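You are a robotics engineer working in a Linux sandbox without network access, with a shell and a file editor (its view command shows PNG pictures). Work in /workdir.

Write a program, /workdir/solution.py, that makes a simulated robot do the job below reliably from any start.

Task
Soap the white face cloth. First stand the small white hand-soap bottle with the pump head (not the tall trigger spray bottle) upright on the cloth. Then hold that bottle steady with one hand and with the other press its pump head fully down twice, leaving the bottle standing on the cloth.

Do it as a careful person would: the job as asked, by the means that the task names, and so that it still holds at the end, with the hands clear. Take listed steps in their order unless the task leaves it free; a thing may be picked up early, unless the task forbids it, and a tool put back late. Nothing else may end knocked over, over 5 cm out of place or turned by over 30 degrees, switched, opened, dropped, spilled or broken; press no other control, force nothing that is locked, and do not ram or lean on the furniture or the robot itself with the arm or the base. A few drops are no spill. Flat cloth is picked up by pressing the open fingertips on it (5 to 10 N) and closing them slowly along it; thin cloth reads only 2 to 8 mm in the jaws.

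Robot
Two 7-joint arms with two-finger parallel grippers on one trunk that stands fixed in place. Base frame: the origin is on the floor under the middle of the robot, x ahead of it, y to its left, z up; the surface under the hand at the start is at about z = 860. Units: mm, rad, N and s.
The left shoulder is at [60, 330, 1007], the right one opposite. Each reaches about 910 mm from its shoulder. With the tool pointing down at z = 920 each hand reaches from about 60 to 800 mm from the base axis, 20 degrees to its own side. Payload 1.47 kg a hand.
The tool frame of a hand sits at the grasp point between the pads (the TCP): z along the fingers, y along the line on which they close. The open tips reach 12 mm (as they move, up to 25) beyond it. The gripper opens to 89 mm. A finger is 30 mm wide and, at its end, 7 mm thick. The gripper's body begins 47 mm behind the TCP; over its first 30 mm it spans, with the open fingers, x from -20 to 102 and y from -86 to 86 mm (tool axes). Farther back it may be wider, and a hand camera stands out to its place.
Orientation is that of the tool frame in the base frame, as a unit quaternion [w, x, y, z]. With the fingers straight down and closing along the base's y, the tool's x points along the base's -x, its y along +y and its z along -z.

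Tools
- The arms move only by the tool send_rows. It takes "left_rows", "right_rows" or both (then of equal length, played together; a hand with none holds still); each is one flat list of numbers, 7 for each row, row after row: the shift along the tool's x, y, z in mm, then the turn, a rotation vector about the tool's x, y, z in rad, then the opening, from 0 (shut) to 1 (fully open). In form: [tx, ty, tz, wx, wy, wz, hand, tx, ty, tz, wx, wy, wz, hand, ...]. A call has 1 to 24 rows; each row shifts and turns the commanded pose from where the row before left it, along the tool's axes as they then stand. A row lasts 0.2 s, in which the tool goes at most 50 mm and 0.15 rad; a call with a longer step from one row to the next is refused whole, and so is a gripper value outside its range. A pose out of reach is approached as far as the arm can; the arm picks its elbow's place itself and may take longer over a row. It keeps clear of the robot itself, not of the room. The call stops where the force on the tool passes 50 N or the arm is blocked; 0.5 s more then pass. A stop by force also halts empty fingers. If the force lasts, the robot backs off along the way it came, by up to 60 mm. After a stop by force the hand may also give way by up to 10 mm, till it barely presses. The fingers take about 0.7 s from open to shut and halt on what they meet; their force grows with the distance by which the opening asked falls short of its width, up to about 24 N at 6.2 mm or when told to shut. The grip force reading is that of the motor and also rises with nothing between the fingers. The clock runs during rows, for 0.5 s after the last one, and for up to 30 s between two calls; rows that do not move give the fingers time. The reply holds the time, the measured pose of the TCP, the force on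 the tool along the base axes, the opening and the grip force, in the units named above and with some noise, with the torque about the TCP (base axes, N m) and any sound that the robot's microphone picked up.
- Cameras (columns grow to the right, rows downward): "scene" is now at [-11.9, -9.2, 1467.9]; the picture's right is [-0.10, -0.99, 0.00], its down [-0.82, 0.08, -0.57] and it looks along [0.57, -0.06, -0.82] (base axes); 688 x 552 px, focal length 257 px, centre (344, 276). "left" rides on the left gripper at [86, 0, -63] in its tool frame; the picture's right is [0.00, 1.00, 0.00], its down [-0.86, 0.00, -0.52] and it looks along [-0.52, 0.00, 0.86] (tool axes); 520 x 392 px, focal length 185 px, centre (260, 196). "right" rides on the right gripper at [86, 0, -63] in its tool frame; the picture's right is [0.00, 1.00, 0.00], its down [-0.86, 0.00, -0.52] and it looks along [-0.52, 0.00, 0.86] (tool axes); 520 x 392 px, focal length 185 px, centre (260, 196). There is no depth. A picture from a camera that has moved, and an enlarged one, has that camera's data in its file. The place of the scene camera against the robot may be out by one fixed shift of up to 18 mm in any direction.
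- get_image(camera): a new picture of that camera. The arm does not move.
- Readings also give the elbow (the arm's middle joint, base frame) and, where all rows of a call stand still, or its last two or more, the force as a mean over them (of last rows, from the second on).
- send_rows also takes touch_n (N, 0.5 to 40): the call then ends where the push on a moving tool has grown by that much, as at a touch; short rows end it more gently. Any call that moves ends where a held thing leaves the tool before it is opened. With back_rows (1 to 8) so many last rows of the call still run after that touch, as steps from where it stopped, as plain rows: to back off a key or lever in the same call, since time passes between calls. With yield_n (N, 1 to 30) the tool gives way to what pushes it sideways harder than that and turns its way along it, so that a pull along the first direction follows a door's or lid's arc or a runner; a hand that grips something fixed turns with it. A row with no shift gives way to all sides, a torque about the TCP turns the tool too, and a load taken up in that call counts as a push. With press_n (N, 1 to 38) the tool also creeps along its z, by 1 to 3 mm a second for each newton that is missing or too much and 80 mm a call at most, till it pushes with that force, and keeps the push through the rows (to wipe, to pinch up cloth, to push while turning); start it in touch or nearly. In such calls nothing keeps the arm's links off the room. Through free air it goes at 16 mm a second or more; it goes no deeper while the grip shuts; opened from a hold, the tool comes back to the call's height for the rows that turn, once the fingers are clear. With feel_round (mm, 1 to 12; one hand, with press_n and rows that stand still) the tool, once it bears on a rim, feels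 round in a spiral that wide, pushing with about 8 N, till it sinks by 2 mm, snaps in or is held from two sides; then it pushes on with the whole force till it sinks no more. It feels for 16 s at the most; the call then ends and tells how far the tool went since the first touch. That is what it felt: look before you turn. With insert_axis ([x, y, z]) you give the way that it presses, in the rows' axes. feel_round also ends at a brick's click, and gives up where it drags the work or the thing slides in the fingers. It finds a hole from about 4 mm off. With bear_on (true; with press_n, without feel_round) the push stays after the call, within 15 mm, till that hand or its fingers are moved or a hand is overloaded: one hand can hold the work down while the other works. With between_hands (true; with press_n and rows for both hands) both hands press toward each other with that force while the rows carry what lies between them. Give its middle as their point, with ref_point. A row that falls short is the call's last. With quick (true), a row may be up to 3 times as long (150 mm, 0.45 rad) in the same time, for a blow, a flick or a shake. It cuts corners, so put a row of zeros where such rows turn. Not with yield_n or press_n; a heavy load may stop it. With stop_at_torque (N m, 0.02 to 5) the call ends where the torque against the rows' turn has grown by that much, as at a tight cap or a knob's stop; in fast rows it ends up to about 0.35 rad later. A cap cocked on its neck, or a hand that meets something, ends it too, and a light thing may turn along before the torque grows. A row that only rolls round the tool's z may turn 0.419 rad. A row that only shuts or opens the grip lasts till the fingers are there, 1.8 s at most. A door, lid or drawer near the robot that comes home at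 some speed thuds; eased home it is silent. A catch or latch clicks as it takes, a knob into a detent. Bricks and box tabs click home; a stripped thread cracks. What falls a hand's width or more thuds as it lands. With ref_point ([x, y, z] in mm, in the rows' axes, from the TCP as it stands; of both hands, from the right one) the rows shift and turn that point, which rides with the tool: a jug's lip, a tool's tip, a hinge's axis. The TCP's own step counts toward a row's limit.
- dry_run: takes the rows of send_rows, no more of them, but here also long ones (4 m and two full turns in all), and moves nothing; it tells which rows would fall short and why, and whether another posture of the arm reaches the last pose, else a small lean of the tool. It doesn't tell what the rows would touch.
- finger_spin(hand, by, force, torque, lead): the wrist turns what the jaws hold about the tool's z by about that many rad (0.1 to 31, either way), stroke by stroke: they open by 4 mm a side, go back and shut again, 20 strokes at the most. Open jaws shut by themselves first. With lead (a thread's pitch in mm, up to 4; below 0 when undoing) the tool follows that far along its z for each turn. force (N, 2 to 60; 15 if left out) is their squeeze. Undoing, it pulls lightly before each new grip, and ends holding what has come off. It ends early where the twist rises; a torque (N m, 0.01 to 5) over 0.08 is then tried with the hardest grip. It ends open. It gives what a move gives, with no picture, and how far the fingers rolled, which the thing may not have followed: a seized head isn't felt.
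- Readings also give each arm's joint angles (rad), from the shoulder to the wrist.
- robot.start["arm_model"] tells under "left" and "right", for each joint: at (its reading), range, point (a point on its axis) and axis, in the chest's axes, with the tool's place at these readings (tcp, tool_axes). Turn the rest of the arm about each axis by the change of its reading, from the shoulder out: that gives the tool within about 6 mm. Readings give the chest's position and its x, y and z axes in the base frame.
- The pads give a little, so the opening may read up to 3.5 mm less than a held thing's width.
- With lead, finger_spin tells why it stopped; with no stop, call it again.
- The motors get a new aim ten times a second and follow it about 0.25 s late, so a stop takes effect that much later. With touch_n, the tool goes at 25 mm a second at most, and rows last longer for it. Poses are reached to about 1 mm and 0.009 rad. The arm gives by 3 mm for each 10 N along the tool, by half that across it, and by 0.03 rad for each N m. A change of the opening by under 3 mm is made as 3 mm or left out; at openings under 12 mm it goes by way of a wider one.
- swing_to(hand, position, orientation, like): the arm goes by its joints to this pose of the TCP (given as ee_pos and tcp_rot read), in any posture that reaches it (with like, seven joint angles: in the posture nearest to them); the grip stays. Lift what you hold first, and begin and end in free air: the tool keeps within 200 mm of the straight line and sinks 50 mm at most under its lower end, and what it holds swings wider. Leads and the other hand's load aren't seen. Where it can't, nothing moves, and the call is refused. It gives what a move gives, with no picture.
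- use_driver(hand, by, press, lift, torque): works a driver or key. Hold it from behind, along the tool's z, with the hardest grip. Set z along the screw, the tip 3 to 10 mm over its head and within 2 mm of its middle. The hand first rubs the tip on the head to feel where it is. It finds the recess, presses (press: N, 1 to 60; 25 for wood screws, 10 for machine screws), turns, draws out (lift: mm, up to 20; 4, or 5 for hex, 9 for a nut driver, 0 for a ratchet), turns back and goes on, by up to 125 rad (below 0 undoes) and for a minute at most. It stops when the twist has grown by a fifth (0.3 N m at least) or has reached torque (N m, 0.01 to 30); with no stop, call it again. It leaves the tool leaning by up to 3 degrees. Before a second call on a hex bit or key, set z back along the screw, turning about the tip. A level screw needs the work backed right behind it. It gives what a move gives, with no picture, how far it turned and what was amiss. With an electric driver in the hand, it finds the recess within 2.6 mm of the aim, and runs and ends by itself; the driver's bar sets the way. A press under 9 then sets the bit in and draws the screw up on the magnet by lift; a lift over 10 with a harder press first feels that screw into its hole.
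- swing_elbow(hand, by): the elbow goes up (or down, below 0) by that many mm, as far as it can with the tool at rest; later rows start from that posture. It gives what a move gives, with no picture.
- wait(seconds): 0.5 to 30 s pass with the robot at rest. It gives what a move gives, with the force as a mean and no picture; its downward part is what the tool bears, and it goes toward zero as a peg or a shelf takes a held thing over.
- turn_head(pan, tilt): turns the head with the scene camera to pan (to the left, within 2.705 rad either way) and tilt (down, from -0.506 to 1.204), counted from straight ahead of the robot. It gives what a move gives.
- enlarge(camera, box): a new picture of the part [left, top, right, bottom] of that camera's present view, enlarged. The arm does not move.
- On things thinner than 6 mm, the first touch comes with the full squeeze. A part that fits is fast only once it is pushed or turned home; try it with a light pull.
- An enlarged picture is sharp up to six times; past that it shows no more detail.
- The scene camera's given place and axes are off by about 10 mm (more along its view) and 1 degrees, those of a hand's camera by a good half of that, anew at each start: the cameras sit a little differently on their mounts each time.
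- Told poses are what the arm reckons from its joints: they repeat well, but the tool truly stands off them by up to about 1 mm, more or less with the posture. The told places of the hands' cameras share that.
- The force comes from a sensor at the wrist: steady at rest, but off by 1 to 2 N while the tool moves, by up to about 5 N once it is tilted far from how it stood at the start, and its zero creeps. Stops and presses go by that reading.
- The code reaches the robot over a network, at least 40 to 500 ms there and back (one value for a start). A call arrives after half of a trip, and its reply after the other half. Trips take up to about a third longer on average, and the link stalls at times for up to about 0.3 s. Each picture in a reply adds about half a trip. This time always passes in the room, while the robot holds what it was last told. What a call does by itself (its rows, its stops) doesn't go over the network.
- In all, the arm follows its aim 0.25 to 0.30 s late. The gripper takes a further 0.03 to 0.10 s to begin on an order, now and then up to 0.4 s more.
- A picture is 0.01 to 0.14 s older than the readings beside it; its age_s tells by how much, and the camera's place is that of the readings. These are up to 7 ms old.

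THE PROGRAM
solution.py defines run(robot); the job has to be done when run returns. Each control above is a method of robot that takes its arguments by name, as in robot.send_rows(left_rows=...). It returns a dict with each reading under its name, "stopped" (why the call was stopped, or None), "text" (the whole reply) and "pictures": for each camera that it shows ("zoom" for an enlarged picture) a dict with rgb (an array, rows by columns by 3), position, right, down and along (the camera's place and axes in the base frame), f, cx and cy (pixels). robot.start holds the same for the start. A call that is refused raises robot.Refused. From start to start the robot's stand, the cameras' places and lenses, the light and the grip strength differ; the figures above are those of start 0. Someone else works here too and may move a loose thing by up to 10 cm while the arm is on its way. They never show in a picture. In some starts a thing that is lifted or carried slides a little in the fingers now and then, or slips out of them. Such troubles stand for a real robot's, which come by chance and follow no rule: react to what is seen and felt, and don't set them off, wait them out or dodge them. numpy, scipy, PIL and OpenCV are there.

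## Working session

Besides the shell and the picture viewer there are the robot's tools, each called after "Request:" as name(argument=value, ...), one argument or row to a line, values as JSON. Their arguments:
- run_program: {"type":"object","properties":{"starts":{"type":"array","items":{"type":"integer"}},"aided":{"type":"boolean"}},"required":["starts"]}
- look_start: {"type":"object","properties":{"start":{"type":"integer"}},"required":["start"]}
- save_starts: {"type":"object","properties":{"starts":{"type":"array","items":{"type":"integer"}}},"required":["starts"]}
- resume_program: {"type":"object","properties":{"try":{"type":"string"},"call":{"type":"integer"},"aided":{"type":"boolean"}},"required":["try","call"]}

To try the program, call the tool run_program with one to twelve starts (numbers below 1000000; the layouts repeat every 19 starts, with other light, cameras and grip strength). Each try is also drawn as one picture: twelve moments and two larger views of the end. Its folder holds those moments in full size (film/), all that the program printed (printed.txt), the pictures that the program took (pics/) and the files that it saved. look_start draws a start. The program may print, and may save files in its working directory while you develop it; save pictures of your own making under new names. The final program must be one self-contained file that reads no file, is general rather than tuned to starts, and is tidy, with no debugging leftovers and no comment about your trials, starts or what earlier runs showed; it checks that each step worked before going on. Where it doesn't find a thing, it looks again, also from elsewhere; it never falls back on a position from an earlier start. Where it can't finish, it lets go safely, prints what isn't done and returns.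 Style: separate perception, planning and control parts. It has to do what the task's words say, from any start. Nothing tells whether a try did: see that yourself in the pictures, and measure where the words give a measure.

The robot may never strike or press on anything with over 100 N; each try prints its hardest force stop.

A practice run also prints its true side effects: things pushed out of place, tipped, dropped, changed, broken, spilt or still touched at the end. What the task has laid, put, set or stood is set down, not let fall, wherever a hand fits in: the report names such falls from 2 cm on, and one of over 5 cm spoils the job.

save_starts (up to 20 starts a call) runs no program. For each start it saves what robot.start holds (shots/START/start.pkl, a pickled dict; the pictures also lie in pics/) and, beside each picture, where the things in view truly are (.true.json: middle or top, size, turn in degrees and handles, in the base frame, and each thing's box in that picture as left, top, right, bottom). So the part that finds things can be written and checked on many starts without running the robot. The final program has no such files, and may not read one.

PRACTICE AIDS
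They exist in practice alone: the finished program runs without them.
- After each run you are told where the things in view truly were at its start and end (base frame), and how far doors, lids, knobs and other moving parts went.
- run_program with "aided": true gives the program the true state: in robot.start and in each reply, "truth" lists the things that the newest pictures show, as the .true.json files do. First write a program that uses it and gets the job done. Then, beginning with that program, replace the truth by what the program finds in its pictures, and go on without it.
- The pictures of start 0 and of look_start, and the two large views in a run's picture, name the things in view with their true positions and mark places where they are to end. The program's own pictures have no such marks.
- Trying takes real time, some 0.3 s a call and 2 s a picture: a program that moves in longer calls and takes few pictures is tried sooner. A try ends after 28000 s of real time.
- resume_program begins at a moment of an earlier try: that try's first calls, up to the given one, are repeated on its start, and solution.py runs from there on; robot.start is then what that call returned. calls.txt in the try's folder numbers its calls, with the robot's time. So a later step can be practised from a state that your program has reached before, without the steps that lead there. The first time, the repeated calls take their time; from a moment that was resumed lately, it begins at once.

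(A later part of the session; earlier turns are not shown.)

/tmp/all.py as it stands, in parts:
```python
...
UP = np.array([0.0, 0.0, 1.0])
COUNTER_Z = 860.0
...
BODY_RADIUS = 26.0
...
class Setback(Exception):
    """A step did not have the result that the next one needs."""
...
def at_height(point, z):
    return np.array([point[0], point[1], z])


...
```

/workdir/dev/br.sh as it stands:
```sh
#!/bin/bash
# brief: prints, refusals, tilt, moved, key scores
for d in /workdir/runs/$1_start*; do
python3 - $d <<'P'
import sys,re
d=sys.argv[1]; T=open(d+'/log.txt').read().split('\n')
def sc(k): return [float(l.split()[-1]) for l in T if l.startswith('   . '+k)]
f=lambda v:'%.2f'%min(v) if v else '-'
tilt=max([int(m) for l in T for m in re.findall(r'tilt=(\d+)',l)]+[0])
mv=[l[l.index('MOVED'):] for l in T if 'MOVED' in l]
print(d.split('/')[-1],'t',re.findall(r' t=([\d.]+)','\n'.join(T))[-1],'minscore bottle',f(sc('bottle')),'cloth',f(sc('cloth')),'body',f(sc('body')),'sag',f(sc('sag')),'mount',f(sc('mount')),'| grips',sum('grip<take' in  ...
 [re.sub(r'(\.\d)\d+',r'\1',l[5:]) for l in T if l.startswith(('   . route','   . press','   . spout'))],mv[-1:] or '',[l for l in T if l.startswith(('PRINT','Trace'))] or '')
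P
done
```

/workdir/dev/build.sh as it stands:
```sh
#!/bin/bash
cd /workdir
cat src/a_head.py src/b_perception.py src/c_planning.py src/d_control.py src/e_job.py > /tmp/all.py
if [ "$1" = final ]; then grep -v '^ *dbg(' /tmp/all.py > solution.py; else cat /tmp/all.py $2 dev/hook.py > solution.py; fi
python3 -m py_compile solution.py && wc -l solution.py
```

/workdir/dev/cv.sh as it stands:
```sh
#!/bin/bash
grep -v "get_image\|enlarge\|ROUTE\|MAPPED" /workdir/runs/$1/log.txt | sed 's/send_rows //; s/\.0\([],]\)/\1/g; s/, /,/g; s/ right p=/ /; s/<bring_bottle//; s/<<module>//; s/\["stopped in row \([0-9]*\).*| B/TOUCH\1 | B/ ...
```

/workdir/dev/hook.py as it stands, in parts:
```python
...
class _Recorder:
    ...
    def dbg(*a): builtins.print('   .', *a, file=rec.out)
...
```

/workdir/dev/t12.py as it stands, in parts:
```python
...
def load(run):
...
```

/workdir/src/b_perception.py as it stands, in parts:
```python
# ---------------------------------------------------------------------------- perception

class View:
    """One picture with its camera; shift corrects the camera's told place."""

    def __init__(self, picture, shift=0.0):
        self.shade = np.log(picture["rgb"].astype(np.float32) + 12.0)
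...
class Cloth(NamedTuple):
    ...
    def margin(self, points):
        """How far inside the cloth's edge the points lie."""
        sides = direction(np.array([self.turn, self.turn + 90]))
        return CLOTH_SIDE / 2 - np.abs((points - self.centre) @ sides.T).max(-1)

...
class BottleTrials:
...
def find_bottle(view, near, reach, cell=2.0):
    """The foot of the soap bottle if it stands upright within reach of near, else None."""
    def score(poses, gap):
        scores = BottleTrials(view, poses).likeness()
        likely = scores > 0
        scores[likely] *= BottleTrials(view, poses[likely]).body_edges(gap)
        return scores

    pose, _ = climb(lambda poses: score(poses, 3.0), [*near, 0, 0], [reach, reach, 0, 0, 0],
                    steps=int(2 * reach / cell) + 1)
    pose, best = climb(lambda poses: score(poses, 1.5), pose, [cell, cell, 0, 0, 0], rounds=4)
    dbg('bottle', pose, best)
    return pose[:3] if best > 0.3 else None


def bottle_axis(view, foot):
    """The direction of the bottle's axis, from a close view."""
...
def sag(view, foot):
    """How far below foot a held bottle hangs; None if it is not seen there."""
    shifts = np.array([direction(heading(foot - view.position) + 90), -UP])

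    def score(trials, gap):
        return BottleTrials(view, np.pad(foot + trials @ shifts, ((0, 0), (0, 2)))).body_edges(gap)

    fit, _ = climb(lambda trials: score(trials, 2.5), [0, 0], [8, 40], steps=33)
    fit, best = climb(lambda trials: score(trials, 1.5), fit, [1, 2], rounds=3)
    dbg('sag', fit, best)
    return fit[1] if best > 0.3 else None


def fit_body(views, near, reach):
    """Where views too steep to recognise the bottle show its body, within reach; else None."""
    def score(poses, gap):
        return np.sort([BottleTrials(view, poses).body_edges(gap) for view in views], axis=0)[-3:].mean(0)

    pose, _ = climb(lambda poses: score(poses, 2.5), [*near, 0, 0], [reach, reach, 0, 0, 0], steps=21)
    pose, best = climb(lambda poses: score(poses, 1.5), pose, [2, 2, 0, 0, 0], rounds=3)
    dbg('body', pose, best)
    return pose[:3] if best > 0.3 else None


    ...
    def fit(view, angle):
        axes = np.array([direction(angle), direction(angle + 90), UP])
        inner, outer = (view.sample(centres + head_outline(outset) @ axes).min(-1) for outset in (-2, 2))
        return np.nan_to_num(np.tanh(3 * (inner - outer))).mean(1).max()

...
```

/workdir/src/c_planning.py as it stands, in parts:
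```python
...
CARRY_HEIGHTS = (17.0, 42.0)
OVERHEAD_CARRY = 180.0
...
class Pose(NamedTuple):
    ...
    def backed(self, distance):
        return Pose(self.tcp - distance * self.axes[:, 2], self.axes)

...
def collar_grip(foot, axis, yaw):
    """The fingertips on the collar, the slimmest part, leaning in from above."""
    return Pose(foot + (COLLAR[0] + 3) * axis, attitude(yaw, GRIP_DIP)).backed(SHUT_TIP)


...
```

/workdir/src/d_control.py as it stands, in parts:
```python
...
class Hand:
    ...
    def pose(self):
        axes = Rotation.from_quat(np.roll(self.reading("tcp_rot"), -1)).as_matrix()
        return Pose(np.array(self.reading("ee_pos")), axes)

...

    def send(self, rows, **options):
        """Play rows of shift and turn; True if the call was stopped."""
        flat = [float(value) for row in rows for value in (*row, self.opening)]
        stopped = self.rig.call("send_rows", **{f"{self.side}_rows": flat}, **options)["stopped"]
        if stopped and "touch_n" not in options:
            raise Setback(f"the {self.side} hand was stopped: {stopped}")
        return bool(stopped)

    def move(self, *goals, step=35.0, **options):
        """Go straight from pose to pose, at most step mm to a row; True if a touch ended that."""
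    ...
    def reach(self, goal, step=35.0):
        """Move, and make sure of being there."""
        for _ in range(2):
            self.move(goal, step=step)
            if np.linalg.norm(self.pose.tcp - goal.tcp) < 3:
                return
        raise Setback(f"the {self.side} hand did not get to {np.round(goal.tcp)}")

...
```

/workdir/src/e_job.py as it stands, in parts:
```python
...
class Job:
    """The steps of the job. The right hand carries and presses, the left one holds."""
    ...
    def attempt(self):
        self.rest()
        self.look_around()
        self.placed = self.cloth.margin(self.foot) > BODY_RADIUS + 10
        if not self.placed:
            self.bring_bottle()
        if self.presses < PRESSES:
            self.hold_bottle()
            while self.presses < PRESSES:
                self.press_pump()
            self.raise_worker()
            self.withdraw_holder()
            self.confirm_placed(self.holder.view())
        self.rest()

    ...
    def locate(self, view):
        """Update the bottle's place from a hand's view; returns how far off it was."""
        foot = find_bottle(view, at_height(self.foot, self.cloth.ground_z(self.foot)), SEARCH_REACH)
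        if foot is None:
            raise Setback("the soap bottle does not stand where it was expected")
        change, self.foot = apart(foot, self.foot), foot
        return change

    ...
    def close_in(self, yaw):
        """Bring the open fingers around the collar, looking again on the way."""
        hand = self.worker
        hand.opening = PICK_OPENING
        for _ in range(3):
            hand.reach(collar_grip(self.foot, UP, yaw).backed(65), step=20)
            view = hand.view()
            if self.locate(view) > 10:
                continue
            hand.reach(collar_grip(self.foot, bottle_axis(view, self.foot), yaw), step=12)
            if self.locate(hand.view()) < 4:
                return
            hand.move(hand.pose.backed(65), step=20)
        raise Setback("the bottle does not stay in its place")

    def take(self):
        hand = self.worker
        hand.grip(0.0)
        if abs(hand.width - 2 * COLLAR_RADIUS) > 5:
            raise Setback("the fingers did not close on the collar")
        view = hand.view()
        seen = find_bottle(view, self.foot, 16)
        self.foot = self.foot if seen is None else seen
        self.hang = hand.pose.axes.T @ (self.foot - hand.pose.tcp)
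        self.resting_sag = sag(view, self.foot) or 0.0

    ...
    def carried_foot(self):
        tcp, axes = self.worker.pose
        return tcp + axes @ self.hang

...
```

View /workdir/pics/z.png

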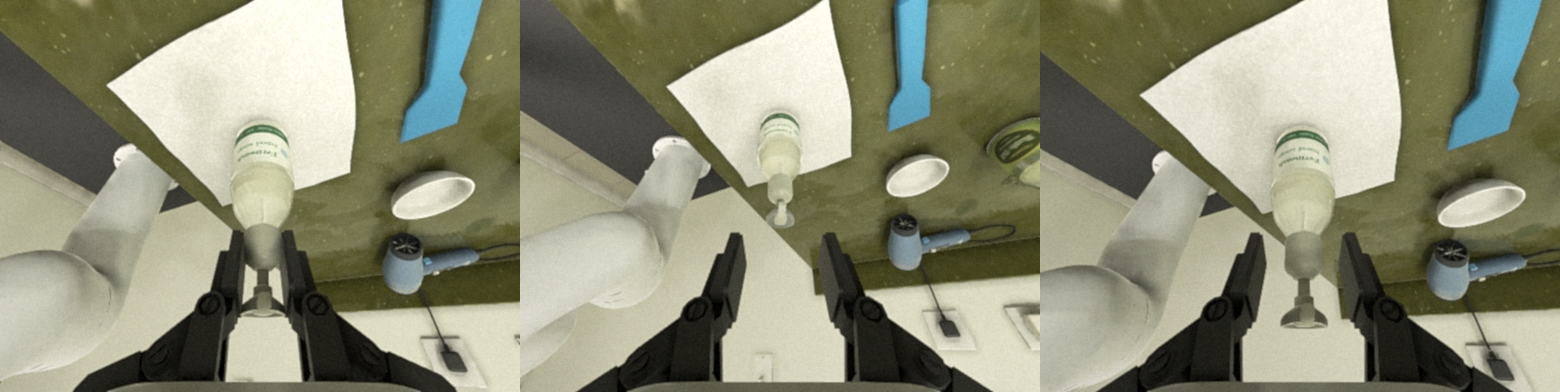

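```bash
cd /workdir && for r in 011_start13 011_start2 012_start103 010_start3; do echo == $r; dev/cv.sh $r | grep -B2 -A2 "move<set_down<carry" | cut -c1-130; done | head -60
```

```text
== 011_start13
#67 t=90.0 carry [428.2,-135.9,1006.3] F=[0.4,-0.2,-2.2] w=23.2 TOUCH4 | B=[432,-140,934] y=-139.0 tilt=0
 . sag [-0.8 7.5] 0.51
#69 t=92.2 move<set_down<carry [428.2,-136.1,1000.6] F=[0.2,0.2,-0.8] w=23.2 TOUCH6 | B=[432,-140,928] y=-139.0 tilt=0
#70 t=93.5 grip<set_down<carry [428.3,-136,999.9] F=[0,0.2,-0.3] w=48.5 | B=[432,-140,928] y=-140.0 tilt=0
#71 t=95.1 move<reach<close_in [410,-120.5,1068.2] F=[0.2,0.1,-0.2] w=48.5 | B=[432,-140,928] y=-140.0 tilt=0
== 011_start2
#53 t=70.1 carry [552.5,-432,1006] F=[0.3,-0.8,-2] w=23.2 TOUCH4 | B=[559,-436,936] y=-117.0 tilt=2
 . sag [-1.3 6.3] 0.82
#55 t=72.9 move<set_down<carry [553.1,-431.8,994.2] F=[0.4,-0.6,-1.4] w=23.2 TOUCH9 | B=[560,-436,925] y=-117.0 tilt=2
#56 t=74.0 grip<set_down<carry [553.2,-431.9,994.3] F=[0.6,-0.8,-0.2] w=48.7 | B=[558,-435,924] y=-118.0 tilt=0
#57 t=75.7 move<reach<close_in [533.2,-419.4,1067.3] F=[0.4,-0.9,-0.3] w=48.7 | B=[558,-435,924] y=-118.0 tilt=0
== 012_start103
#48 t=59.1 move<carry [576.3,-413.5,1007.6] F=[0.5,-0.1,0.1] w=24.4 TOUCH4 | B=[581,-417,924] y=-120.0 tilt=0
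 . sag [ 0.5 14.2] 0.73
#50 t=60.4 move<set_down<carry [576.2,-413.6,1007.8] F=[-0.5,0.3,0.8] w=23.8 TOUCH3 | B=[581,-417,924] y=-120.0 tilt=0
#51 t=61.6 grip<set_down<carry [576.2,-413.6,1007.8] F=[0.1,0.1,0.3] w=49.2 | B=[580,-417,924] y=-120.0 tilt=0
#52 t=63.1 move<reach<close_in [555.6,-401.1,1066.6] F=[0.4,0.2,0.5] w=49.2 | B=[580,-417,924] y=-120.0 tilt=0
--
#82 t=101.0 move<carry [340.3,-280.9,1007.5] F=[-0.4,-0.3,-2.2] w=23.8 | B=[338,-286,937] y=154.0 tilt=1
 . sag [-2.6 4.8] 0.40
#84 t=103.0 move<set_down<carry [340.1,-279.9,1000.6] F=[-0.3,-0.3,-1] w=23.1 TOUCH6 | B=[338,-286,928] y=150.0 tilt=1
#85 t=104.0 grip<set_down<carry [339.9,-279.9,999.5] F=[-0.3,-0.1,-0.1] w=48.8 | B=[338,-286,928] y=151.0 tilt=0
#86 t=105.5 move<reach<close_in [351.2,-259.4,1068.9] F=[0,-0.5,0] w=48.8 | B=[338,-286,928] y=151.0 tilt=0
== 010_start3
#38 t=52.4 move<lift<carry [739.9,-369,1005.1] F=[0.6,-0.2,-2.5] w=23.1 | B=[747,-372,935] y=-119.0 tilt=1
 . sag [-0.4 8.5] 0.83
#40 t=54.9 move<set_down<carry [740.1,-369.1,994.9] F=[0.1,0.2,-1.7] w=23.1 TOUCH8 | B=[748,-373,924] y=-120.0 tilt=1
#41 t=56.2 grip<set_down<carry [740.2,-369.1,995.1] F=[0,0.1,0.3] w=48.3 | B=[749,-373,924] y=-120.0 tilt=0
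#42 t=57.7 move<reach<close_in [720.2,-361.3,1067] F=[0.1,0.2,-0.1] w=48.3 | B=[749,-373,924] y=-120.0 tilt=0
--
#50 t=66.5 carry [691,-363.8,1007] F=[0.2,-0.1,-2] w=23.1 | B=[698,-366,934] y=-120.0 tilt=0
 . sag [0.5 6.8] 0.82
#52 t=68.9 move<set_down<carry [691.3,-363.9,996.9] F=[0.1,0,-1.5] w=23.1 TOUCH7 | B=[698,-366,924] y=-120.0 tilt=0
#53 t=70.0 grip<set_down<carry [691.4,-363.8,997] F=[0,-0.1,0.3] w=48.3 | B=[698,-367,924] y=-120.0 tilt=0
#54 t=71.5 move<reach<close_in [669.7,-355.6,1067.1] F=[0.1,-0.3,-0.6] w=48.3 | B=[698,-367,924] y=-120.0 tilt=0
```

```bash
cd /workdir && python3 - <<'E'
p='/workdir/src/b_perception.py'; s=open(p).read()
s=s.replace("""    dbg('bottle', pose, best)
    return pose[:3] if best > 0.3 else None""","""    dbg('bottle', pose, best)
    return pose[:3] if best > LEAST_MATCH else None""")
s=s.replace("return fit[1] if best > 0.3 else None","return fit[1] if best > LEAST_MATCH else None")
s=s.replace("""    dbg('body', pose, best)
    return pose[:3] if best > 0.3 else None""","""    dbg('body', pose, best)
    return pose[:3] if best > LEAST_MATCH else None""")
s=s.replace("perception\n\nclass View","perception\n\nLEAST_MATCH = 0.23\n\n\nclass View")
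open(p,'w').write(s)
p='/workdir/src/e_job.py'; s=open(p).read()
s=s.replace("self.cloth.margin(self.foot) > BODY_RADIUS + 10","self.cloth.margin(self.foot) > 2 * BODY_RADIUS")
old=s[s.index("        for _ in range(3):\n            hand.reach(collar_grip"):s.index("    def take(self)")]
new='''        for _ in range(4):
            hand.reach(collar_grip(self.foot, UP, yaw).backed(65), step=20)
            view = hand.view()
            if self.locate(view) > 10:
                continue
            grip = collar_grip(self.foot, bottle_axis(view, self.foot), yaw)
            hand.move(grip, step=5, touch_n=3.0)
            if hand.is_at(grip) and self.locate(hand.view()) < 4:
                return
            hand.move(grip.backed(65), step=20)
        raise Setback("the fingers do not get around the collar")

'''
s=s.replace(old,new)
open(p,'w').write(s)
p='/workdir/src/d_control.py'; s=open(p).read()
s=s.replace('''            if np.linalg.norm(self.pose.tcp - goal.tcp) < 3:
                return
''','''            if self.is_at(goal):
                return
''')
s=s.replace('''    def send(self, rows''','''    def is_at(self, goal):
        return np.linalg.norm(self.pose.tcp - goal.tcp) < 3

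    def send(self, rows''')
open(p,'w').write(s)
E
cat > dev/x1.py <<'E'


# ---- practice-only branch tests
import os as _os, re as _re
_m = _re.search(r'start(\d+)', _os.getcwd()); _case = int(_m.group(1)) % 10 if _m else -1
_state = {}
if _case in (0, 1, 2):
    LEG_ROWS = 3
    _ht = Job.hangs_true
    def _hangs(self):
        m = self.cloth.margin(self.carried_foot())
        if 'dropped' not in _state and m > (-22, -10, 2)[_case]:
            _state['dropped'] = 1; dbg('TEST drop at margin', m); self.worker.grip(0.36); self.worker.grip(0.0)
        return _ht(self)
    Job.hangs_true = _hangs
if _case == 3: CARRY_HEIGHTS = (42.0,)
if _case == 4:
    def lowest_way(counter, foot, goal): return np.array([at_height(end, COUNTER_Z + OVERHEAD_CARRY) for end in (foot, goal)])
if _case == 5:
    _la = Job.look_around
    def _look(self):
        _la(self)
        if 'a' not in _state: _state['a'] = 1; self.foot = self.foot + [-60, 80, 0]
    Job.look_around = _look
    _sv = Job.survey
    def _survey(self):
        r = _sv(self)
        if 'b' not in _state: _state['b'] = 1; self.foot = self.foot + [-70, -50, 0]
        return r
    Job.survey = _survey
if _case == 6:
    _pr = plan_route
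    def plan_route(counter, foot, cloth):
        if 'a' not in _state: _state['a'] = 1; cloth = Cloth(cloth.centre + [10, -85, 0], cloth.turn)
        return _pr(counter, foot, cloth)
E
dev/build.sh dev dev/x1.py; head -3 runs/012_start107/printed.txt; ls runs/012_start107
```

```text
1060 solution.py
calls.txt
film
film.png
log.txt
pics
printed.txt
rec.pkl
solution.py
```

Request:
run_program(
  starts=[110,111,112,113,114,115,116],
  aided=true,
)

```text
start 110: the program ran to its end; ended at 232 s after 214 calls; force stops 0; side effects: none; picture: runs/013_start110/film.png
truly, at the start (base frame, mm): hand soap bottle middle [748.0, -373.0, 924.0], turned -117.0 degrees; face cloth middle [433.0, -282.0, 863.0], its own corners [[340.0, -185.0, 863.0], [334.0, -369.0, 864.0], [520.0, -376.0, 863.0], [525.0, -192.0, 863.0]], 100% lying open; soap pump middle [747.0, -372.0, 1003.0], slid to -0.0 (shut 0.0, open 9.0); lighter button middle [597.0, -91.0, 884.0], slid to -0.0 (shut 0.0, open 5.0); candle lighter middle [599.0, -72.0, 870.0], turned 86.0 degrees; small dish middle [605.0, -445.0, 875.0], turned -90.0 degrees; candle snuffer middle [663.0, 40.0, 877.0], turned 88.0 degrees; bath oil cap middle [739.0, -441.0, 975.0], turned -125.0 degrees; hair dryer middle [666.0, -690.0, 883.0], turned -90.0 degrees; candle lid middle [745.0, -125.0, 923.0], turned -90.0 degrees
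truly, at the end (base frame, mm): hand soap bottle middle [431.0, -288.0, 928.0], turned 54.0 degrees; face cloth middle [433.0, -282.0, 863.0], its own corners [[340.0, -185.0, 863.0], [335.0, -369.0, 864.0], [520.0, -376.0, 863.0], [525.0, -192.0, 863.0]], 100% lying open; soap pump middle [432.0, -289.0, 1007.0], slid to -0.0 (shut 0.0, open 9.0); small dish middle [605.0, -445.0, 875.0], turned -90.0 degrees; plastic scraper middle [594.0, -285.0, 867.0], turned -86.0 degrees; bath oil cap middle [739.0, -441.0, 975.0], turned -125.0 degrees; mouthwash cap middle [765.0, -320.0, 970.0], turned -130.0 degrees
truly, parts that move: soap pump slides from 0 (shut) to 9 (open) mm: -0 at the start, -0 to 9 on the way, -0 at the end; lighter button slides from 0 (shut) to 5 (open) mm: -0 at the start, -0 to -0 on the way, -0 at the end; lighter safety slide slides from 0 (shut) to 10 (open) mm: 0 at the start, 0 to 0 on the way, 0 at the end; floss lid turns from 0 (shut) to 120 (open) degrees: -0 at the start, -0 to -0 on the way, -0 at the end; cool shot button slides from 0 (shut) to 4 (open) mm: -0 at the start, -0 to -0 on the way, -0 at the end; top vanity drawer slides from 0 (shut) to 615 (open) mm: 0 at the start, 0 to 0 on the way, 0 at the end; hair dryer switch slides from 0 (shut) to 28 (open) mm: 0 at the start, 0 to 0 on the way, 0 at the end; corner cabinet drawer slides from 0 (shut) to 615 (open) mm: 0 at the start, 0 to 0 on the way, 0 at the end

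start 111: the program ran to its end; ended at 195 s after 192 calls; force stops 0; side effects: none; picture: runs/013_start111/film.png
truly, at the start (base frame, mm): hand soap bottle middle [648.0, -322.0, 924.0], turned -117.0 degrees; face cloth middle [333.0, -232.0, 863.0], its own corners [[240.0, -135.0, 863.0], [234.0, -319.0, 864.0], [420.0, -326.0, 863.0], [425.0, -142.0, 863.0]], 100% lying open; soap pump middle [647.0, -322.0, 1003.0], slid to -0.0 (shut 0.0, open 9.0); lighter button middle [497.0, -41.0, 884.0], slid to -0.0 (shut 0.0, open 5.0); candle lighter middle [499.0, -21.0, 870.0], turned 86.0 degrees; candle snuffer middle [563.0, 90.0, 877.0], turned 88.0 degrees; plastic scraper middle [494.0, -235.0, 867.0], turned -86.0 degrees; candle lid middle [645.0, -75.0, 923.0], turned -90.0 degrees; bath oil cap middle [639.0, -391.0, 975.0], turned -125.0 degrees; small dish middle [505.0, -395.0, 875.0], turned -90.0 degrees; jar candle middle [645.0, -75.0, 893.0], turned -90.0 degrees; tealight holder middle [650.0, 35.0, 873.0], turned -90.0 degrees
truly, at the end (base frame, mm): hand soap bottle middle [339.0, -238.0, 928.0], turned 65.0 degrees; face cloth middle [333.0, -232.0, 863.0], its own corners [[240.0, -135.0, 863.0], [234.0, -319.0, 864.0], [420.0, -326.0, 863.0], [425.0, -142.0, 863.0]], 100% lying open; soap pump middle [341.0, -239.0, 1007.0], slid to -0.0 (shut 0.0, open 9.0); bath oil cap middle [639.0, -391.0, 975.0], turned -125.0 degrees; small dish middle [505.0, -395.0, 875.0], turned -90.0 degrees; mouthwash cap middle [665.0, -270.0, 970.0], turned -130.0 degrees; bath oil bottle middle [639.0, -391.0, 919.0], turned -125.0 degrees; plastic scraper middle [494.0, -235.0, 867.0], turned -86.0 degrees; hair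 dryer middle [566.0, -639.0, 883.0], turned -90.0 degrees; mouthwash bottle middle [665.0, -270.0, 918.0], turned -130.0 degrees; spray bottle trigger middle [734.0, 160.0, 1085.0], turned to -0.0 degrees (shut 0.0, open 20.0); sponge middle [630.0, 250.0, 876.0]
truly, parts that move: soap pump slides from 0 (shut) to 9 (open) mm: -0 at the start, -0 to 9 on the way, -0 at the end; lighter button slides from 0 (shut) to 5 (open) mm: -0 at the start, -0 to -0 on the way, -0 at the end; spray bottle trigger turns from 0 (shut) to 20 (open) degrees: -0 at the start, -0 to -0 on the way, -0 at the end; floss lid turns from 0 (shut) to 120 (open) degrees: -0 at the start, -0 to -0 on the way, -0 at the end; lighter safety slide slides from 0 (shut) to 10 (open) mm: 0 at the start, 0 to 0 on the way, 0 at the end; top vanity drawer slides from 0 (shut) to 615 (open) mm: 0 at the start, 0 to 0 on the way, 0 at the end; cool shot button slides from 0 (shut) to 4 (open) mm: -0 at the start, -0 to -0 on the way, -0 at the end; hair dryer switch slides from 0 (shut) to 28 (open) mm: 0 at the start, 0 to 0 on the way, 0 at the end

start 112: the program ran to its end; ended at 267 s after 192 calls; force stops 0; side effects: none; picture: runs/013_start112/film.png
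truly, at the start (base frame, mm): hand soap bottle middle [698.0, -173.0, 924.0], turned -117.0 degrees; face cloth middle [383.0, -82.0, 863.0], its own corners [[290.0, 15.0, 863.0], [284.0, -169.0, 864.0], [470.0, -176.0, 863.0], [475.0, 8.0, 863.0]], 100% lying open; soap pump middle [697.0, -172.0, 1003.0], slid to -0.0 (shut 0.0, open 9.0); lighter button middle [547.0, 109.0, 884.0], slid to -0.0 (shut 0.0, open 5.0); candle lighter middle [549.0, 129.0, 870.0], turned 86.0 degrees; plastic scraper middle [544.0, -85.0, 867.0], turned -86.0 degrees; candle lid middle [695.0, 75.0, 923.0], turned -90.0 degrees; candle snuffer middle [613.0, 240.0, 877.0], turned 88.0 degrees; jar candle middle [695.0, 75.0, 893.0], turned -90.0 degrees; mouthwash cap middle [715.0, -120.0, 970.0], turned -130.0 degrees; tealight holder middle [700.0, 185.0, 873.0], turned -90.0 degrees; small dish middle [555.0, -245.0, 875.0], turned -90.0 degrees
truly, at the end (base frame, mm): hand soap bottle middle [382.0, -84.0, 928.0], turned 66.0 degrees; face cloth middle [383.0, -82.0, 863.0], its own corners [[290.0, 15.0, 863.0], [284.0, -169.0, 864.0], [470.0, -176.0, 863.0], [475.0, 8.0, 863.0]], 100% lying open; soap pump middle [384.0, -85.0, 1007.0], slid to -0.0 (shut 0.0, open 9.0); hair dryer middle [616.0, -489.0, 883.0], turned -90.0 degrees; hair dryer plug middle [600.0, -688.0, 1053.0], turned 180.0 degrees; small dish middle [555.0, -245.0, 875.0], turned -90.0 degrees; bath oil cap middle [689.0, -241.0, 975.0], turned -125.0 degrees; spray bottle trigger middle [785.0, 310.0, 1085.0], turned to -0.0 degrees (shut 0.0, open 20.0); candle snuffer middle [613.0, 240.0, 877.0], turned 88.0 degrees; sponge middle [680.0, 400.0, 876.0]; bath oil bottle middle [689.0, -241.0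, 919.0], turned -125.0 degrees
truly, parts that move: soap pump slides from 0 (shut) to 9 (open) mm: -0 at the start, -0 to 9 on the way, -0 at the end; lighter button slides from 0 (shut) to 5 (open) mm: -0 at the start, -0 to -0 on the way, -0 at the end; spray bottle trigger turns from 0 (shut) to 20 (open) degrees: -0 at the start, -0 to -0 on the way, -0 at the end; floss lid turns from 0 (shut) to 120 (open) degrees: -0 at the start, -0 to -0 on the way, -0 at the end; lighter safety slide slides from 0 (shut) to 10 (open) mm: 0 at the start, 0 to 0 on the way, 0 at the end; cool shot button slides from 0 (shut) to 4 (open) mm: -0 at the start, -0 to -0 on the way, -0 at the end; top vanity drawer slides from 0 (shut) to 615 (open) mm: 0 at the start, 0 to 0 on the way, 0 at the end; hair dryer switch slides from 0 (shut) to 28 (open) mm: 0 at the start, 0 to 0 on the way, 0 at the end

start 113: the program ran to its end; ended at 149 s after 103 calls; force stops 0; side effects: none; picture: runs/013_start113/film.png
truly, at the start (base frame, mm): hand soap bottle middle [748.0, -223.0, 924.0], turned -117.0 degrees; face cloth middle [433.0, -132.0, 863.0], its own corners [[340.0, -35.0, 863.0], [334.0, -219.0, 864.0], [520.0, -226.0, 863.0], [525.0, -42.0, 863.0]], 100% lying open; soap pump middle [747.0, -222.0, 1003.0], slid to -0.0 (shut 0.0, open 9.0); lighter button middle [597.0, 59.0, 884.0], slid to -0.0 (shut 0.0, open 5.0); candle lighter middle [599.0, 78.0, 870.0], turned 86.0 degrees; plastic scraper middle [594.0, -135.0, 867.0], turned -86.0 degrees; candle lid middle [745.0, 25.0, 923.0], turned -90.0 degrees; mouthwash cap middle [765.0, -170.0, 970.0], turned -130.0 degrees; candle snuffer middle [663.0, 190.0, 877.0], turned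 88.0 degrees; jar candle middle [745.0, 25.0, 893.0], turned -90.0 degrees
truly, at the end (base frame, mm): hand soap bottle middle [439.0, -140.0, 928.0], turned 73.0 degrees; face cloth middle [433.0, -132.0, 863.0], its own corners [[340.0, -35.0, 863.0], [334.0, -219.0, 864.0], [520.0, -226.0, 863.0], [525.0, -42.0, 863.0]], 100% lying open; soap pump middle [441.0, -140.0, 1007.0], slid to -0.0 (shut 0.0, open 9.0); small dish middle [605.0, -295.0, 875.0], turned -90.0 degrees; hair dryer middle [666.0, -540.0, 883.0], turned -90.0 degrees; bath oil cap middle [739.0, -291.0, 975.0], turned -125.0 degrees; hair dryer plug middle [650.0, -738.0, 1053.0], turned 180.0 degrees
truly, parts that move: soap pump slides from 0 (shut) to 9 (open) mm: -0 at the start, -0 to 9 on the way, -0 at the end; lighter button slides from 0 (shut) to 5 (open) mm: -0 at the start, -0 to -0 on the way, -0 at the end; floss lid turns from 0 (shut) to 120 (open) degrees: -0 at the start, -0 to -0 on the way, -0 at the end; lighter safety slide slides from 0 (shut) to 10 (open) mm: 0 at the start, 0 to 0 on the way, 0 at the end; top vanity drawer slides from 0 (shut) to 615 (open) mm: 0 at the start, 0 to 0 on the way, 0 at the end; cool shot button slides from 0 (shut) to 4 (open) mm: -0 at the start, -0 to -0 on the way, -0 at the end; hair dryer switch slides from 0 (shut) to 28 (open) mm: 0 at the start, 0 to 0 on the way, 0 at the end

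start 114: the program ran to its end; ended at 226 s after 123 calls; force stops 0; side effects: none; picture: runs/013_start114/film.png
truly, at the start (base frame, mm): hand soap bottle middle [648.0, -273.0, 924.0], turned -117.0 degrees; face cloth middle [333.0, -182.0, 863.0], its own corners [[240.0, -85.0, 863.0], [234.0, -269.0, 864.0], [420.0, -276.0, 863.0], [425.0, -92.0, 863.0]], 100% lying open; soap pump middle [647.0, -272.0, 1003.0], slid to -0.0 (shut 0.0, open 9.0); lighter button middle [497.0, 9.0, 884.0], slid to -0.0 (shut 0.0, open 5.0); candle lighter middle [499.0, 29.0, 870.0], turned 86.0 degrees; plastic scraper middle [494.0, -185.0, 867.0], turned -86.0 degrees; candle lid middle [645.0, -25.0, 923.0], turned -90.0 degrees; candle snuffer middle [563.0, 140.0, 877.0], turned 88.0 degrees; jar candle middle [645.0, -25.0, 893.0], turned -90.0 degrees; mouthwash cap middle [665.0, -220.0, 970.0], turned -130.0 degrees
truly, at the end (base frame, mm): hand soap bottle middle [339.0, -183.0, 928.0], turned 63.0 degrees; face cloth middle [333.0, -182.0, 863.0], its own corners [[240.0, -85.0, 863.0], [234.0, -269.0, 864.0], [420.0, -276.0, 863.0], [425.0, -92.0, 863.0]], 100% lying open; soap pump middle [340.0, -183.0, 1007.0], slid to -0.0 (shut 0.0, open 9.0); bath oil cap middle [639.0, -341.0, 975.0], turned -125.0 degrees; small dish middle [505.0, -345.0, 875.0], turned -90.0 degrees; bath oil bottle middle [639.0, -341.0, 919.0], turned -125.0 degrees; hair dryer middle [566.0, -589.0, 883.0], turned -90.0 degrees; mouthwash cap middle [665.0, -220.0, 970.0], turned -130.0 degrees; spray bottle trigger middle [735.0, 210.0, 1085.0], turned to -0.0 degrees (shut 0.0, open 20.0); sponge middle [630.0, 300.0, 876.0]; plastic scraper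 middle [494.0, -185.0, 867.0], turned -86.0 degrees; hair dryer plug middle [550.0, -788.0, 1053.0], turned 180.0 degrees; mouthwash bottle middle [665.0, -220.0, 918.0], turned -130.0 degrees; electric toothbrush middle [750.0, 375.0, 967.0], turned -90.0 degrees
truly, parts that move: soap pump slides from 0 (shut) to 9 (open) mm: -0 at the start, -0 to 9 on the way, -0 at the end; lighter button slides from 0 (shut) to 5 (open) mm: -0 at the start, -0 to -0 on the way, -0 at the end; spray bottle trigger turns from 0 (shut) to 20 (open) degrees: -0 at the start, -0 to -0 on the way, -0 at the end; floss lid turns from 0 (shut) to 120 (open) degrees: -0 at the start, -0 to -0 on the way, -0 at the end; lighter safety slide slides from 0 (shut) to 10 (open) mm: 0 at the start, 0 to 0 on the way, 0 at the end; top vanity drawer slides from 0 (shut) to 615 (open) mm: 0 at the start, 0 to 0 on the way, 0 at the end; cool shot button slides from 0 (shut) to 4 (open) mm: -0 at the start, -0 to -0 on the way, -0 at the end; hair dryer switch slides from 0 (shut) to 28 (open) mm: 0 at the start, 0 to 0 on the way, 0 at the end
Setback: the soap bottle does not stand where it was expected.

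start 115: the program ran to its end; ended at 239 s after 162 calls; force stops 0; side effects: none; picture: runs/013_start115/film.png
truly, at the start (base frame, mm): hand soap bottle middle [648.0, -373.0, 924.0], turned -117.0 degrees; face cloth middle [333.0, -282.0, 863.0], its own corners [[240.0, -185.0, 863.0], [234.0, -369.0, 864.0], [420.0, -376.0, 863.0], [425.0, -192.0, 863.0]], 100% lying open; soap pump middle [647.0, -372.0, 1003.0], slid to -0.0 (shut 0.0, open 9.0); lighter button middle [497.0, -91.0, 884.0], slid to -0.0 (shut 0.0, open 5.0); candle lighter middle [499.0, -71.0, 870.0], turned 86.0 degrees; candle snuffer middle [563.0, 40.0, 877.0], turned 88.0 degrees; bath oil cap middle [639.0, -441.0, 975.0], turned -125.0 degrees; small dish middle [505.0, -445.0, 875.0], turned -90.0 degrees; candle lid middle [645.0, -125.0, 923.0], turned -90.0 degrees; plastic scraper middle [494.0, -285.0, 867.0], turned -86.0 degrees; jar candle middle [645.0, -125.0, 893.0], turned -90.0 degrees; spray bottle trigger middle [735.0, 110.0, 1085.0], turned to -0.0 degrees (shut 0.0, open 20.0); tealight holder middle [650.0, -15.0, 873.0], turned -90.0 degrees; mouthwash cap middle [665.0, -320.0, 970.0], turned -130.0 degrees; hair dryer middle [566.0, -689.0, 883.0], turned -90.0 degrees; bath oil bottle middle [639.0, -441.0, 919.0], turned -125.0 degrees
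truly, at the end (base frame, mm): hand soap bottle middle [335.0, -274.0, 928.0], turned 50.0 degrees; face cloth middle [333.0, -282.0, 863.0], its own corners [[240.0, -185.0, 863.0], [234.0, -369.0, 864.0], [420.0, -376.0, 863.0], [425.0, -192.0, 863.0]], 100% lying open; soap pump middle [337.0, -275.0, 1007.0], slid to -0.0 (shut 0.0, open 9.0); bath oil cap middle [639.0, -441.0, 975.0], turned -125.0 degrees; small dish middle [505.0, -445.0, 875.0], turned -90.0 degrees; mouthwash cap middle [665.0, -320.0, 970.0], turned -130.0 degrees; plastic scraper middle [494.0, -285.0, 867.0], turned -86.0 degrees; bath oil bottle middle [639.0, -441.0, 919.0], turned -125.0 degrees; mouthwash bottle middle [665.0, -320.0, 918.0], turned -130.0 degrees; lighter safety slide middle [494.0, -141.0, 882.0], slid to 0.0 (shut 0.0, open 10.0)
truly, parts that move: soap pump slides from 0 (shut) to 9 (open) mm: -0 at the start, -0 to 9 on the way, -0 at the end; lighter button slides from 0 (shut) to 5 (open) mm: -0 at the start, -0 to -0 on the way, -0 at the end; spray bottle trigger turns from 0 (shut) to 20 (open) degrees: -0 at the start, -0 to -0 on the way, -0 at the end; lighter safety slide slides from 0 (shut) to 10 (open) mm: 0 at the start, 0 to 0 on the way, 0 at the end; floss lid turns from 0 (shut) to 120 (open) degrees: -0 at the start, -0 to -0 on the way, -0 at the end; top vanity drawer slides from 0 (shut) to 615 (open) mm: 0 at the start, 0 to 0 on the way, 0 at the end; cool shot button slides from 0 (shut) to 4 (open) mm: -0 at the start, -0 to -0 on the way, -0 at the end; hair dryer switch slides from 0 (shut) to 28 (open) mm: 0 at the start, 0 to 0 on the way, 0 at the end
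Setback: the bottle was moved after the way was looked at.

start 116: the program ran to its end; ended at 237 s after 177 calls; force stops 0; side effects: none; picture: runs/013_start116/film.png
truly, at the start (base frame, mm): hand soap bottle middle [698.0, -273.0, 924.0], turned -117.0 degrees; face cloth middle [383.0, -182.0, 863.0], its own corners [[290.0, -85.0, 863.0], [284.0, -269.0, 864.0], [470.0, -276.0, 863.0], [475.0, -92.0, 863.0]], 100% lying open; soap pump middle [697.0, -272.0, 1003.0], slid to -0.0 (shut 0.0, open 9.0); lighter button middle [547.0, 9.0, 884.0], slid to -0.0 (shut 0.0, open 5.0); candle lighter middle [549.0, 29.0, 870.0], turned 86.0 degrees; plastic scraper middle [544.0, -185.0, 867.0], turned -86.0 degrees; candle lid middle [695.0, -25.0, 923.0], turned -90.0 degrees; candle snuffer middle [613.0, 140.0, 877.0], turned 88.0 degrees; jar candle middle [695.0, -25.0, 893.0], turned -90.0 degrees; tealight holder middle [700.0, 85.0, 873.0], turned -90.0 degrees; mouthwash cap middle [715.0, -220.0, 970.0], turned -130.0 degrees
truly, at the end (base frame, mm): hand soap bottle middle [384.0, -186.0, 928.0], turned 63.0 degrees; face cloth middle [383.0, -182.0, 863.0], its own corners [[290.0, -85.0, 863.0], [284.0, -269.0, 864.0], [470.0, -276.0, 863.0], [475.0, -92.0, 863.0]], 100% lying open; soap pump middle [385.0, -187.0, 1007.0], slid to -0.0 (shut 0.0, open 9.0); bath oil cap middle [689.0, -341.0, 975.0], turned -125.0 degrees; small dish middle [555.0, -345.0, 875.0], turned -90.0 degrees; hair dryer middle [616.0, -589.0, 883.0], turned -90.0 degrees; bath oil bottle middle [689.0, -341.0, 919.0], turned -125.0 degrees; plastic scraper middle [544.0, -185.0, 867.0], turned -86.0 degrees; mouthwash cap middle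 [715.0, -220.0, 970.0], turned -130.0 degrees; spray bottle trigger middle [785.0, 210.0, 1085.0], turned to -0.0 degrees (shut 0.0, open 20.0); sponge middle [680.0, 300.0, 876.0]
truly, parts that move: soap pump slides from 0 (shut) to 9 (open) mm: -0 at the start, -0 to 9 on the way, -0 at the end; lighter button slides from 0 (shut) to 5 (open) mm: -0 at the start, -0 to -0 on the way, -0 at the end; spray bottle trigger turns from 0 (shut) to 20 (open) degrees: -0 at the start, -0 to -0 on the way, -0 at the end; floss lid turns from 0 (shut) to 120 (open) degrees: -0 at the start, -0 to -0 on the way, -0 at the end; lighter safety slide slides from 0 (shut) to 10 (open) mm: 0 at the start, 0 to 0 on the way, 0 at the end; top vanity drawer slides from 0 (shut) to 615 (open) mm: 0 at the start, 0 to 0 on the way, 0 at the end; cool shot button slides from 0 (shut) to 4 (open) mm: -0 at the start, -0 to -0 on the way, -0 at the end; hair dryer switch slides from 0 (shut) to 28 (open) mm: 0 at the start, 0 to 0 on the way, 0 at the end
Setback: the bottle does not stand on the cloth.
```

```bash
cd /workdir && dev/br.sh 013; grep TEST runs/013*/log.txt
```

```text
013_start110 t 232.1 minscore bottle 0.28 cloth 0.79 body 0.71 sag 0.49 mount 0.70 | grips 4 touch 4 tilt 5 ['route 17.0 3.7 195', 'spout 157.5 0.8 0.6', 'press -1.0 10.4 20.2', 'press -0.9 10.5 21.2']  
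013_start111 t 195.2 minscore bottle 0.56 cloth 0.78 body 0.71 sag 0.44 mount 0.73 | grips 2 touch 1 tilt 5 ['route 17.0 3.7 195', 'spout 150.0 0.8 0.6', 'press -0.4 11.2 22.0', 'press -0.7 10.8 22.1']  
013_start112 t 266.3 minscore bottle 0.56 cloth 0.81 body 0.67 sag 0.47 mount 0.80 | grips 2 touch 1 tilt 3 ['route 17.0 3.7 195', 'spout 157.5 0.8 0.6', 'press -0.9 10.8 20.5', 'press -1.0 10.5 20.6']  
013_start113 t 148.6 minscore bottle 0.67 cloth 0.79 body 0.52 sag 0.41 mount 0.72 | grips 1 touch 1 tilt 1 ['route 42.0 -0.9 135', 'spout 150.0 0.8 0.6', 'press -0.9 10.7 23.2', 'press -0.7 10.7 20.4']  
013_start114 t 225.1 minscore bottle 0.00 cloth 0.81 body 0.56 sag 0.71 mount 0.47 | grips 1 touch 1 tilt 1 ['spout 150.0 0.7 0.6', 'press -1.0 10.8 22.3', 'press -1.0 10.7 22.5']  ['PRINT Setback: the soap bottle does not stand where it was expected.']
013_start115 t 238.3 minscore bottle 0.73 cloth 0.80 body 0.51 sag 0.51 mount 0.67 | grips 2 touch 1 tilt 1 ['route 17.0 3.5 191', 'spout 157.5 0.8 0.6', 'route 17.0 2.6 193', 'spout 157.5 0.7 0.6', 'press -1.7 10.5 22.2', 'press -1.5 10.7 22.7']  ['PRINT Setback: the bottle was moved after the way was looked at.']
013_start116 t 236.6 minscore bottle 0.48 cloth 0.73 body 0.63 sag 0.53 mount 0.60 | grips 3 touch 2 tilt 1 ['route 17.0 0.0 184', 'spout 150.0 0.8 0.6', 'route 17.0 34.4 38', 'spout 337.5 0.5 0.5', 'press -0.7 10.5 21.8', 'press -0.7 10.5 21.9']  ['PRINT Setback: the bottle does not stand on the cloth.']
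runs/013_start110/log.txt:   . TEST drop at margin -14.017091934173749
runs/013_start111/log.txt:   . TEST drop at margin 0.8609048169554541
runs/013_start112/log.txt:   . TEST drop at margin 12.340719477708475
```

```bash
cd /workdir && dev/cv.sh 013_start114 | grep -m1 -B14 -A3 PRINT | cut -c1-150;  dev/cv.sh 013_start110 | grep -B3 -A3 "bottle.* 0\.2[0-9]$" | cut -c1-150; python3 - <<'E'
import sys,pickle,re; sys.path.insert(0,'/workdir/dev')
from PIL import Image
import numpy as np
ims=[]
for run,pat in (('013_start114',r'bottle.* 0\.0'),('013_start110',r'bottle.*\] 0\.2')):
    a=pickle.load(open(f'/workdir/runs/{run}/rec.pkl','rb')); k=None
    for l in open(f'/workdir/runs/{run}/log.txt'):
        m=re.match(r'#(\d+) ',l)
        if m: k=int(m.group(1))
        elif re.search(pat,l): ims.append(list(a[k]['r']['pictures'].values())[0]['rgb']); break
Image.fromarray(np.hstack(ims)).save('/workdir/pics/z.png')
E
```

```text
#62 t=94.1 move<carry [346.6,-185.5,1168.9] F=[0.1,0.1,-2.1] w=23.6 | B=[340,-182,1104] y=63.0 tilt=0
#63 t=99.8 move<set_down [346.3,-185.2,1119.9] F=[0,0,-2.2] w=23.6 | B=[340,-182,1055] y=63.0 tilt=0
#64 t=105.4 move<set_down [346.5,-185.2,1071.3] F=[0.1,0.1,-2.1] w=23.6 | B=[340,-182,1007] y=63.0 tilt=0
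#65 t=111.0 move<set_down [346.8,-185.1,1022.5] F=[0,0,-2.1] w=23.6 | B=[340,-182,958] y=63.0 tilt=0
#66 t=115.3 move<set_down [346.2,-184.9,992.1] F=[0,0,-0.6] w=23.6 TOUCH18 | B=[340,-181,928] y=63.0 tilt=0
#67 t=116.5 grip<set_down [346.2,-184.9,992.2] F=[0,0.1,-0.2] w=48.8 | B=[340,-181,928] y=64.0 tilt=0
#68 t=119.0 move<raise_worker [346.4,-184.6,1139.7] F=[0.1,0.1,-0.5] w=48.8 | B=[340,-181,928] y=64.0 tilt=0
#69 t=122.2 swing_to swing<hold_bottle [337.4,-181.3,1324.7] F=[0,-0.1,-0.3] w=48.8 | B=[340,-181,928] y=64.0 tilt=0
#70 t=123.6 grip<hold_bottle [337.2,-180.9,1325.2] F=[-0.2,-0.1,-0.3] w=0.0 | B=[340,-181,928] y=64.0 tilt=0
#71 t=129.4 swing_to swing<hold_bottle left p=[249.1,-122.9,1213.1] F=[-1.6,-1.2,-1.4] w=88.8 | B=[340,-181,928] y=64.0 tilt=0
 . cloth [ 328.4 -180.8 -0.1] 0.81
#74 t=132.0 move<reach<hold_bottle left p=[284.6,-145.2,1147.9] F=[-1.4,-0.7,-0.7] w=88.8 | B=[340,-181,928] y=64.0 tilt=0
 . mount [-2.7 9.1 -1.3] 0.89
 . bottle [ 203.2 -315.1 864.5 0. 0. ] 0.0
PRINT Setback: the soap bottle does not stand where it was expected.
#76 t=133.7 move<raise_worker<let_go [337.2,-180.9,1325.2] F=[0.1,-0.1,-0.3] w=0.0 | B=[340,-181,928] y=64.0 tilt=0
#77 t=134.7 grip<withdraw_holder<let_go left p=[284.6,-145,1147] F=[-1.2,-0.9,-0.7] w=88.8 | B=[340,-181,928] y=64.0 tilt=0
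#78 t=137.1 move<withdraw_holder<let_go left p=[213.5,-98.9,1217.6] F=[-1.7,-1.2,-1.5] w=88.8 | B=[340,-181,928] y=64.0 tilt=0
#166 t=158.2 move<close_in<carry [445.9,-282.4,994.1] F=[0,-0.3,0.2] w=48.8 | B=[436,-287,928] y=104.0 tilt=0
 . bottle [ 438. -285.3 864.5 0. 0. ] 0.42
#168 t=159.8 grip<take<carry [445.9,-282.5,994] F=[0.1,-0.2,0.2] w=23.2 | B=[435,-287,928] y=104.0 tilt=0
 . bottle [ 437.8 -285. 864.5 0. 0. ] 0.28
 . sag [0.4 1.2] 0.54
#170 t=161.0 move<lift<carry [445.5,-282.4,1006.4] F=[0.2,-0.3,-2.1] w=23.2 | B=[435,-287,940] y=104.0 tilt=0
 . sag [0.5 0.2] 0.58
```

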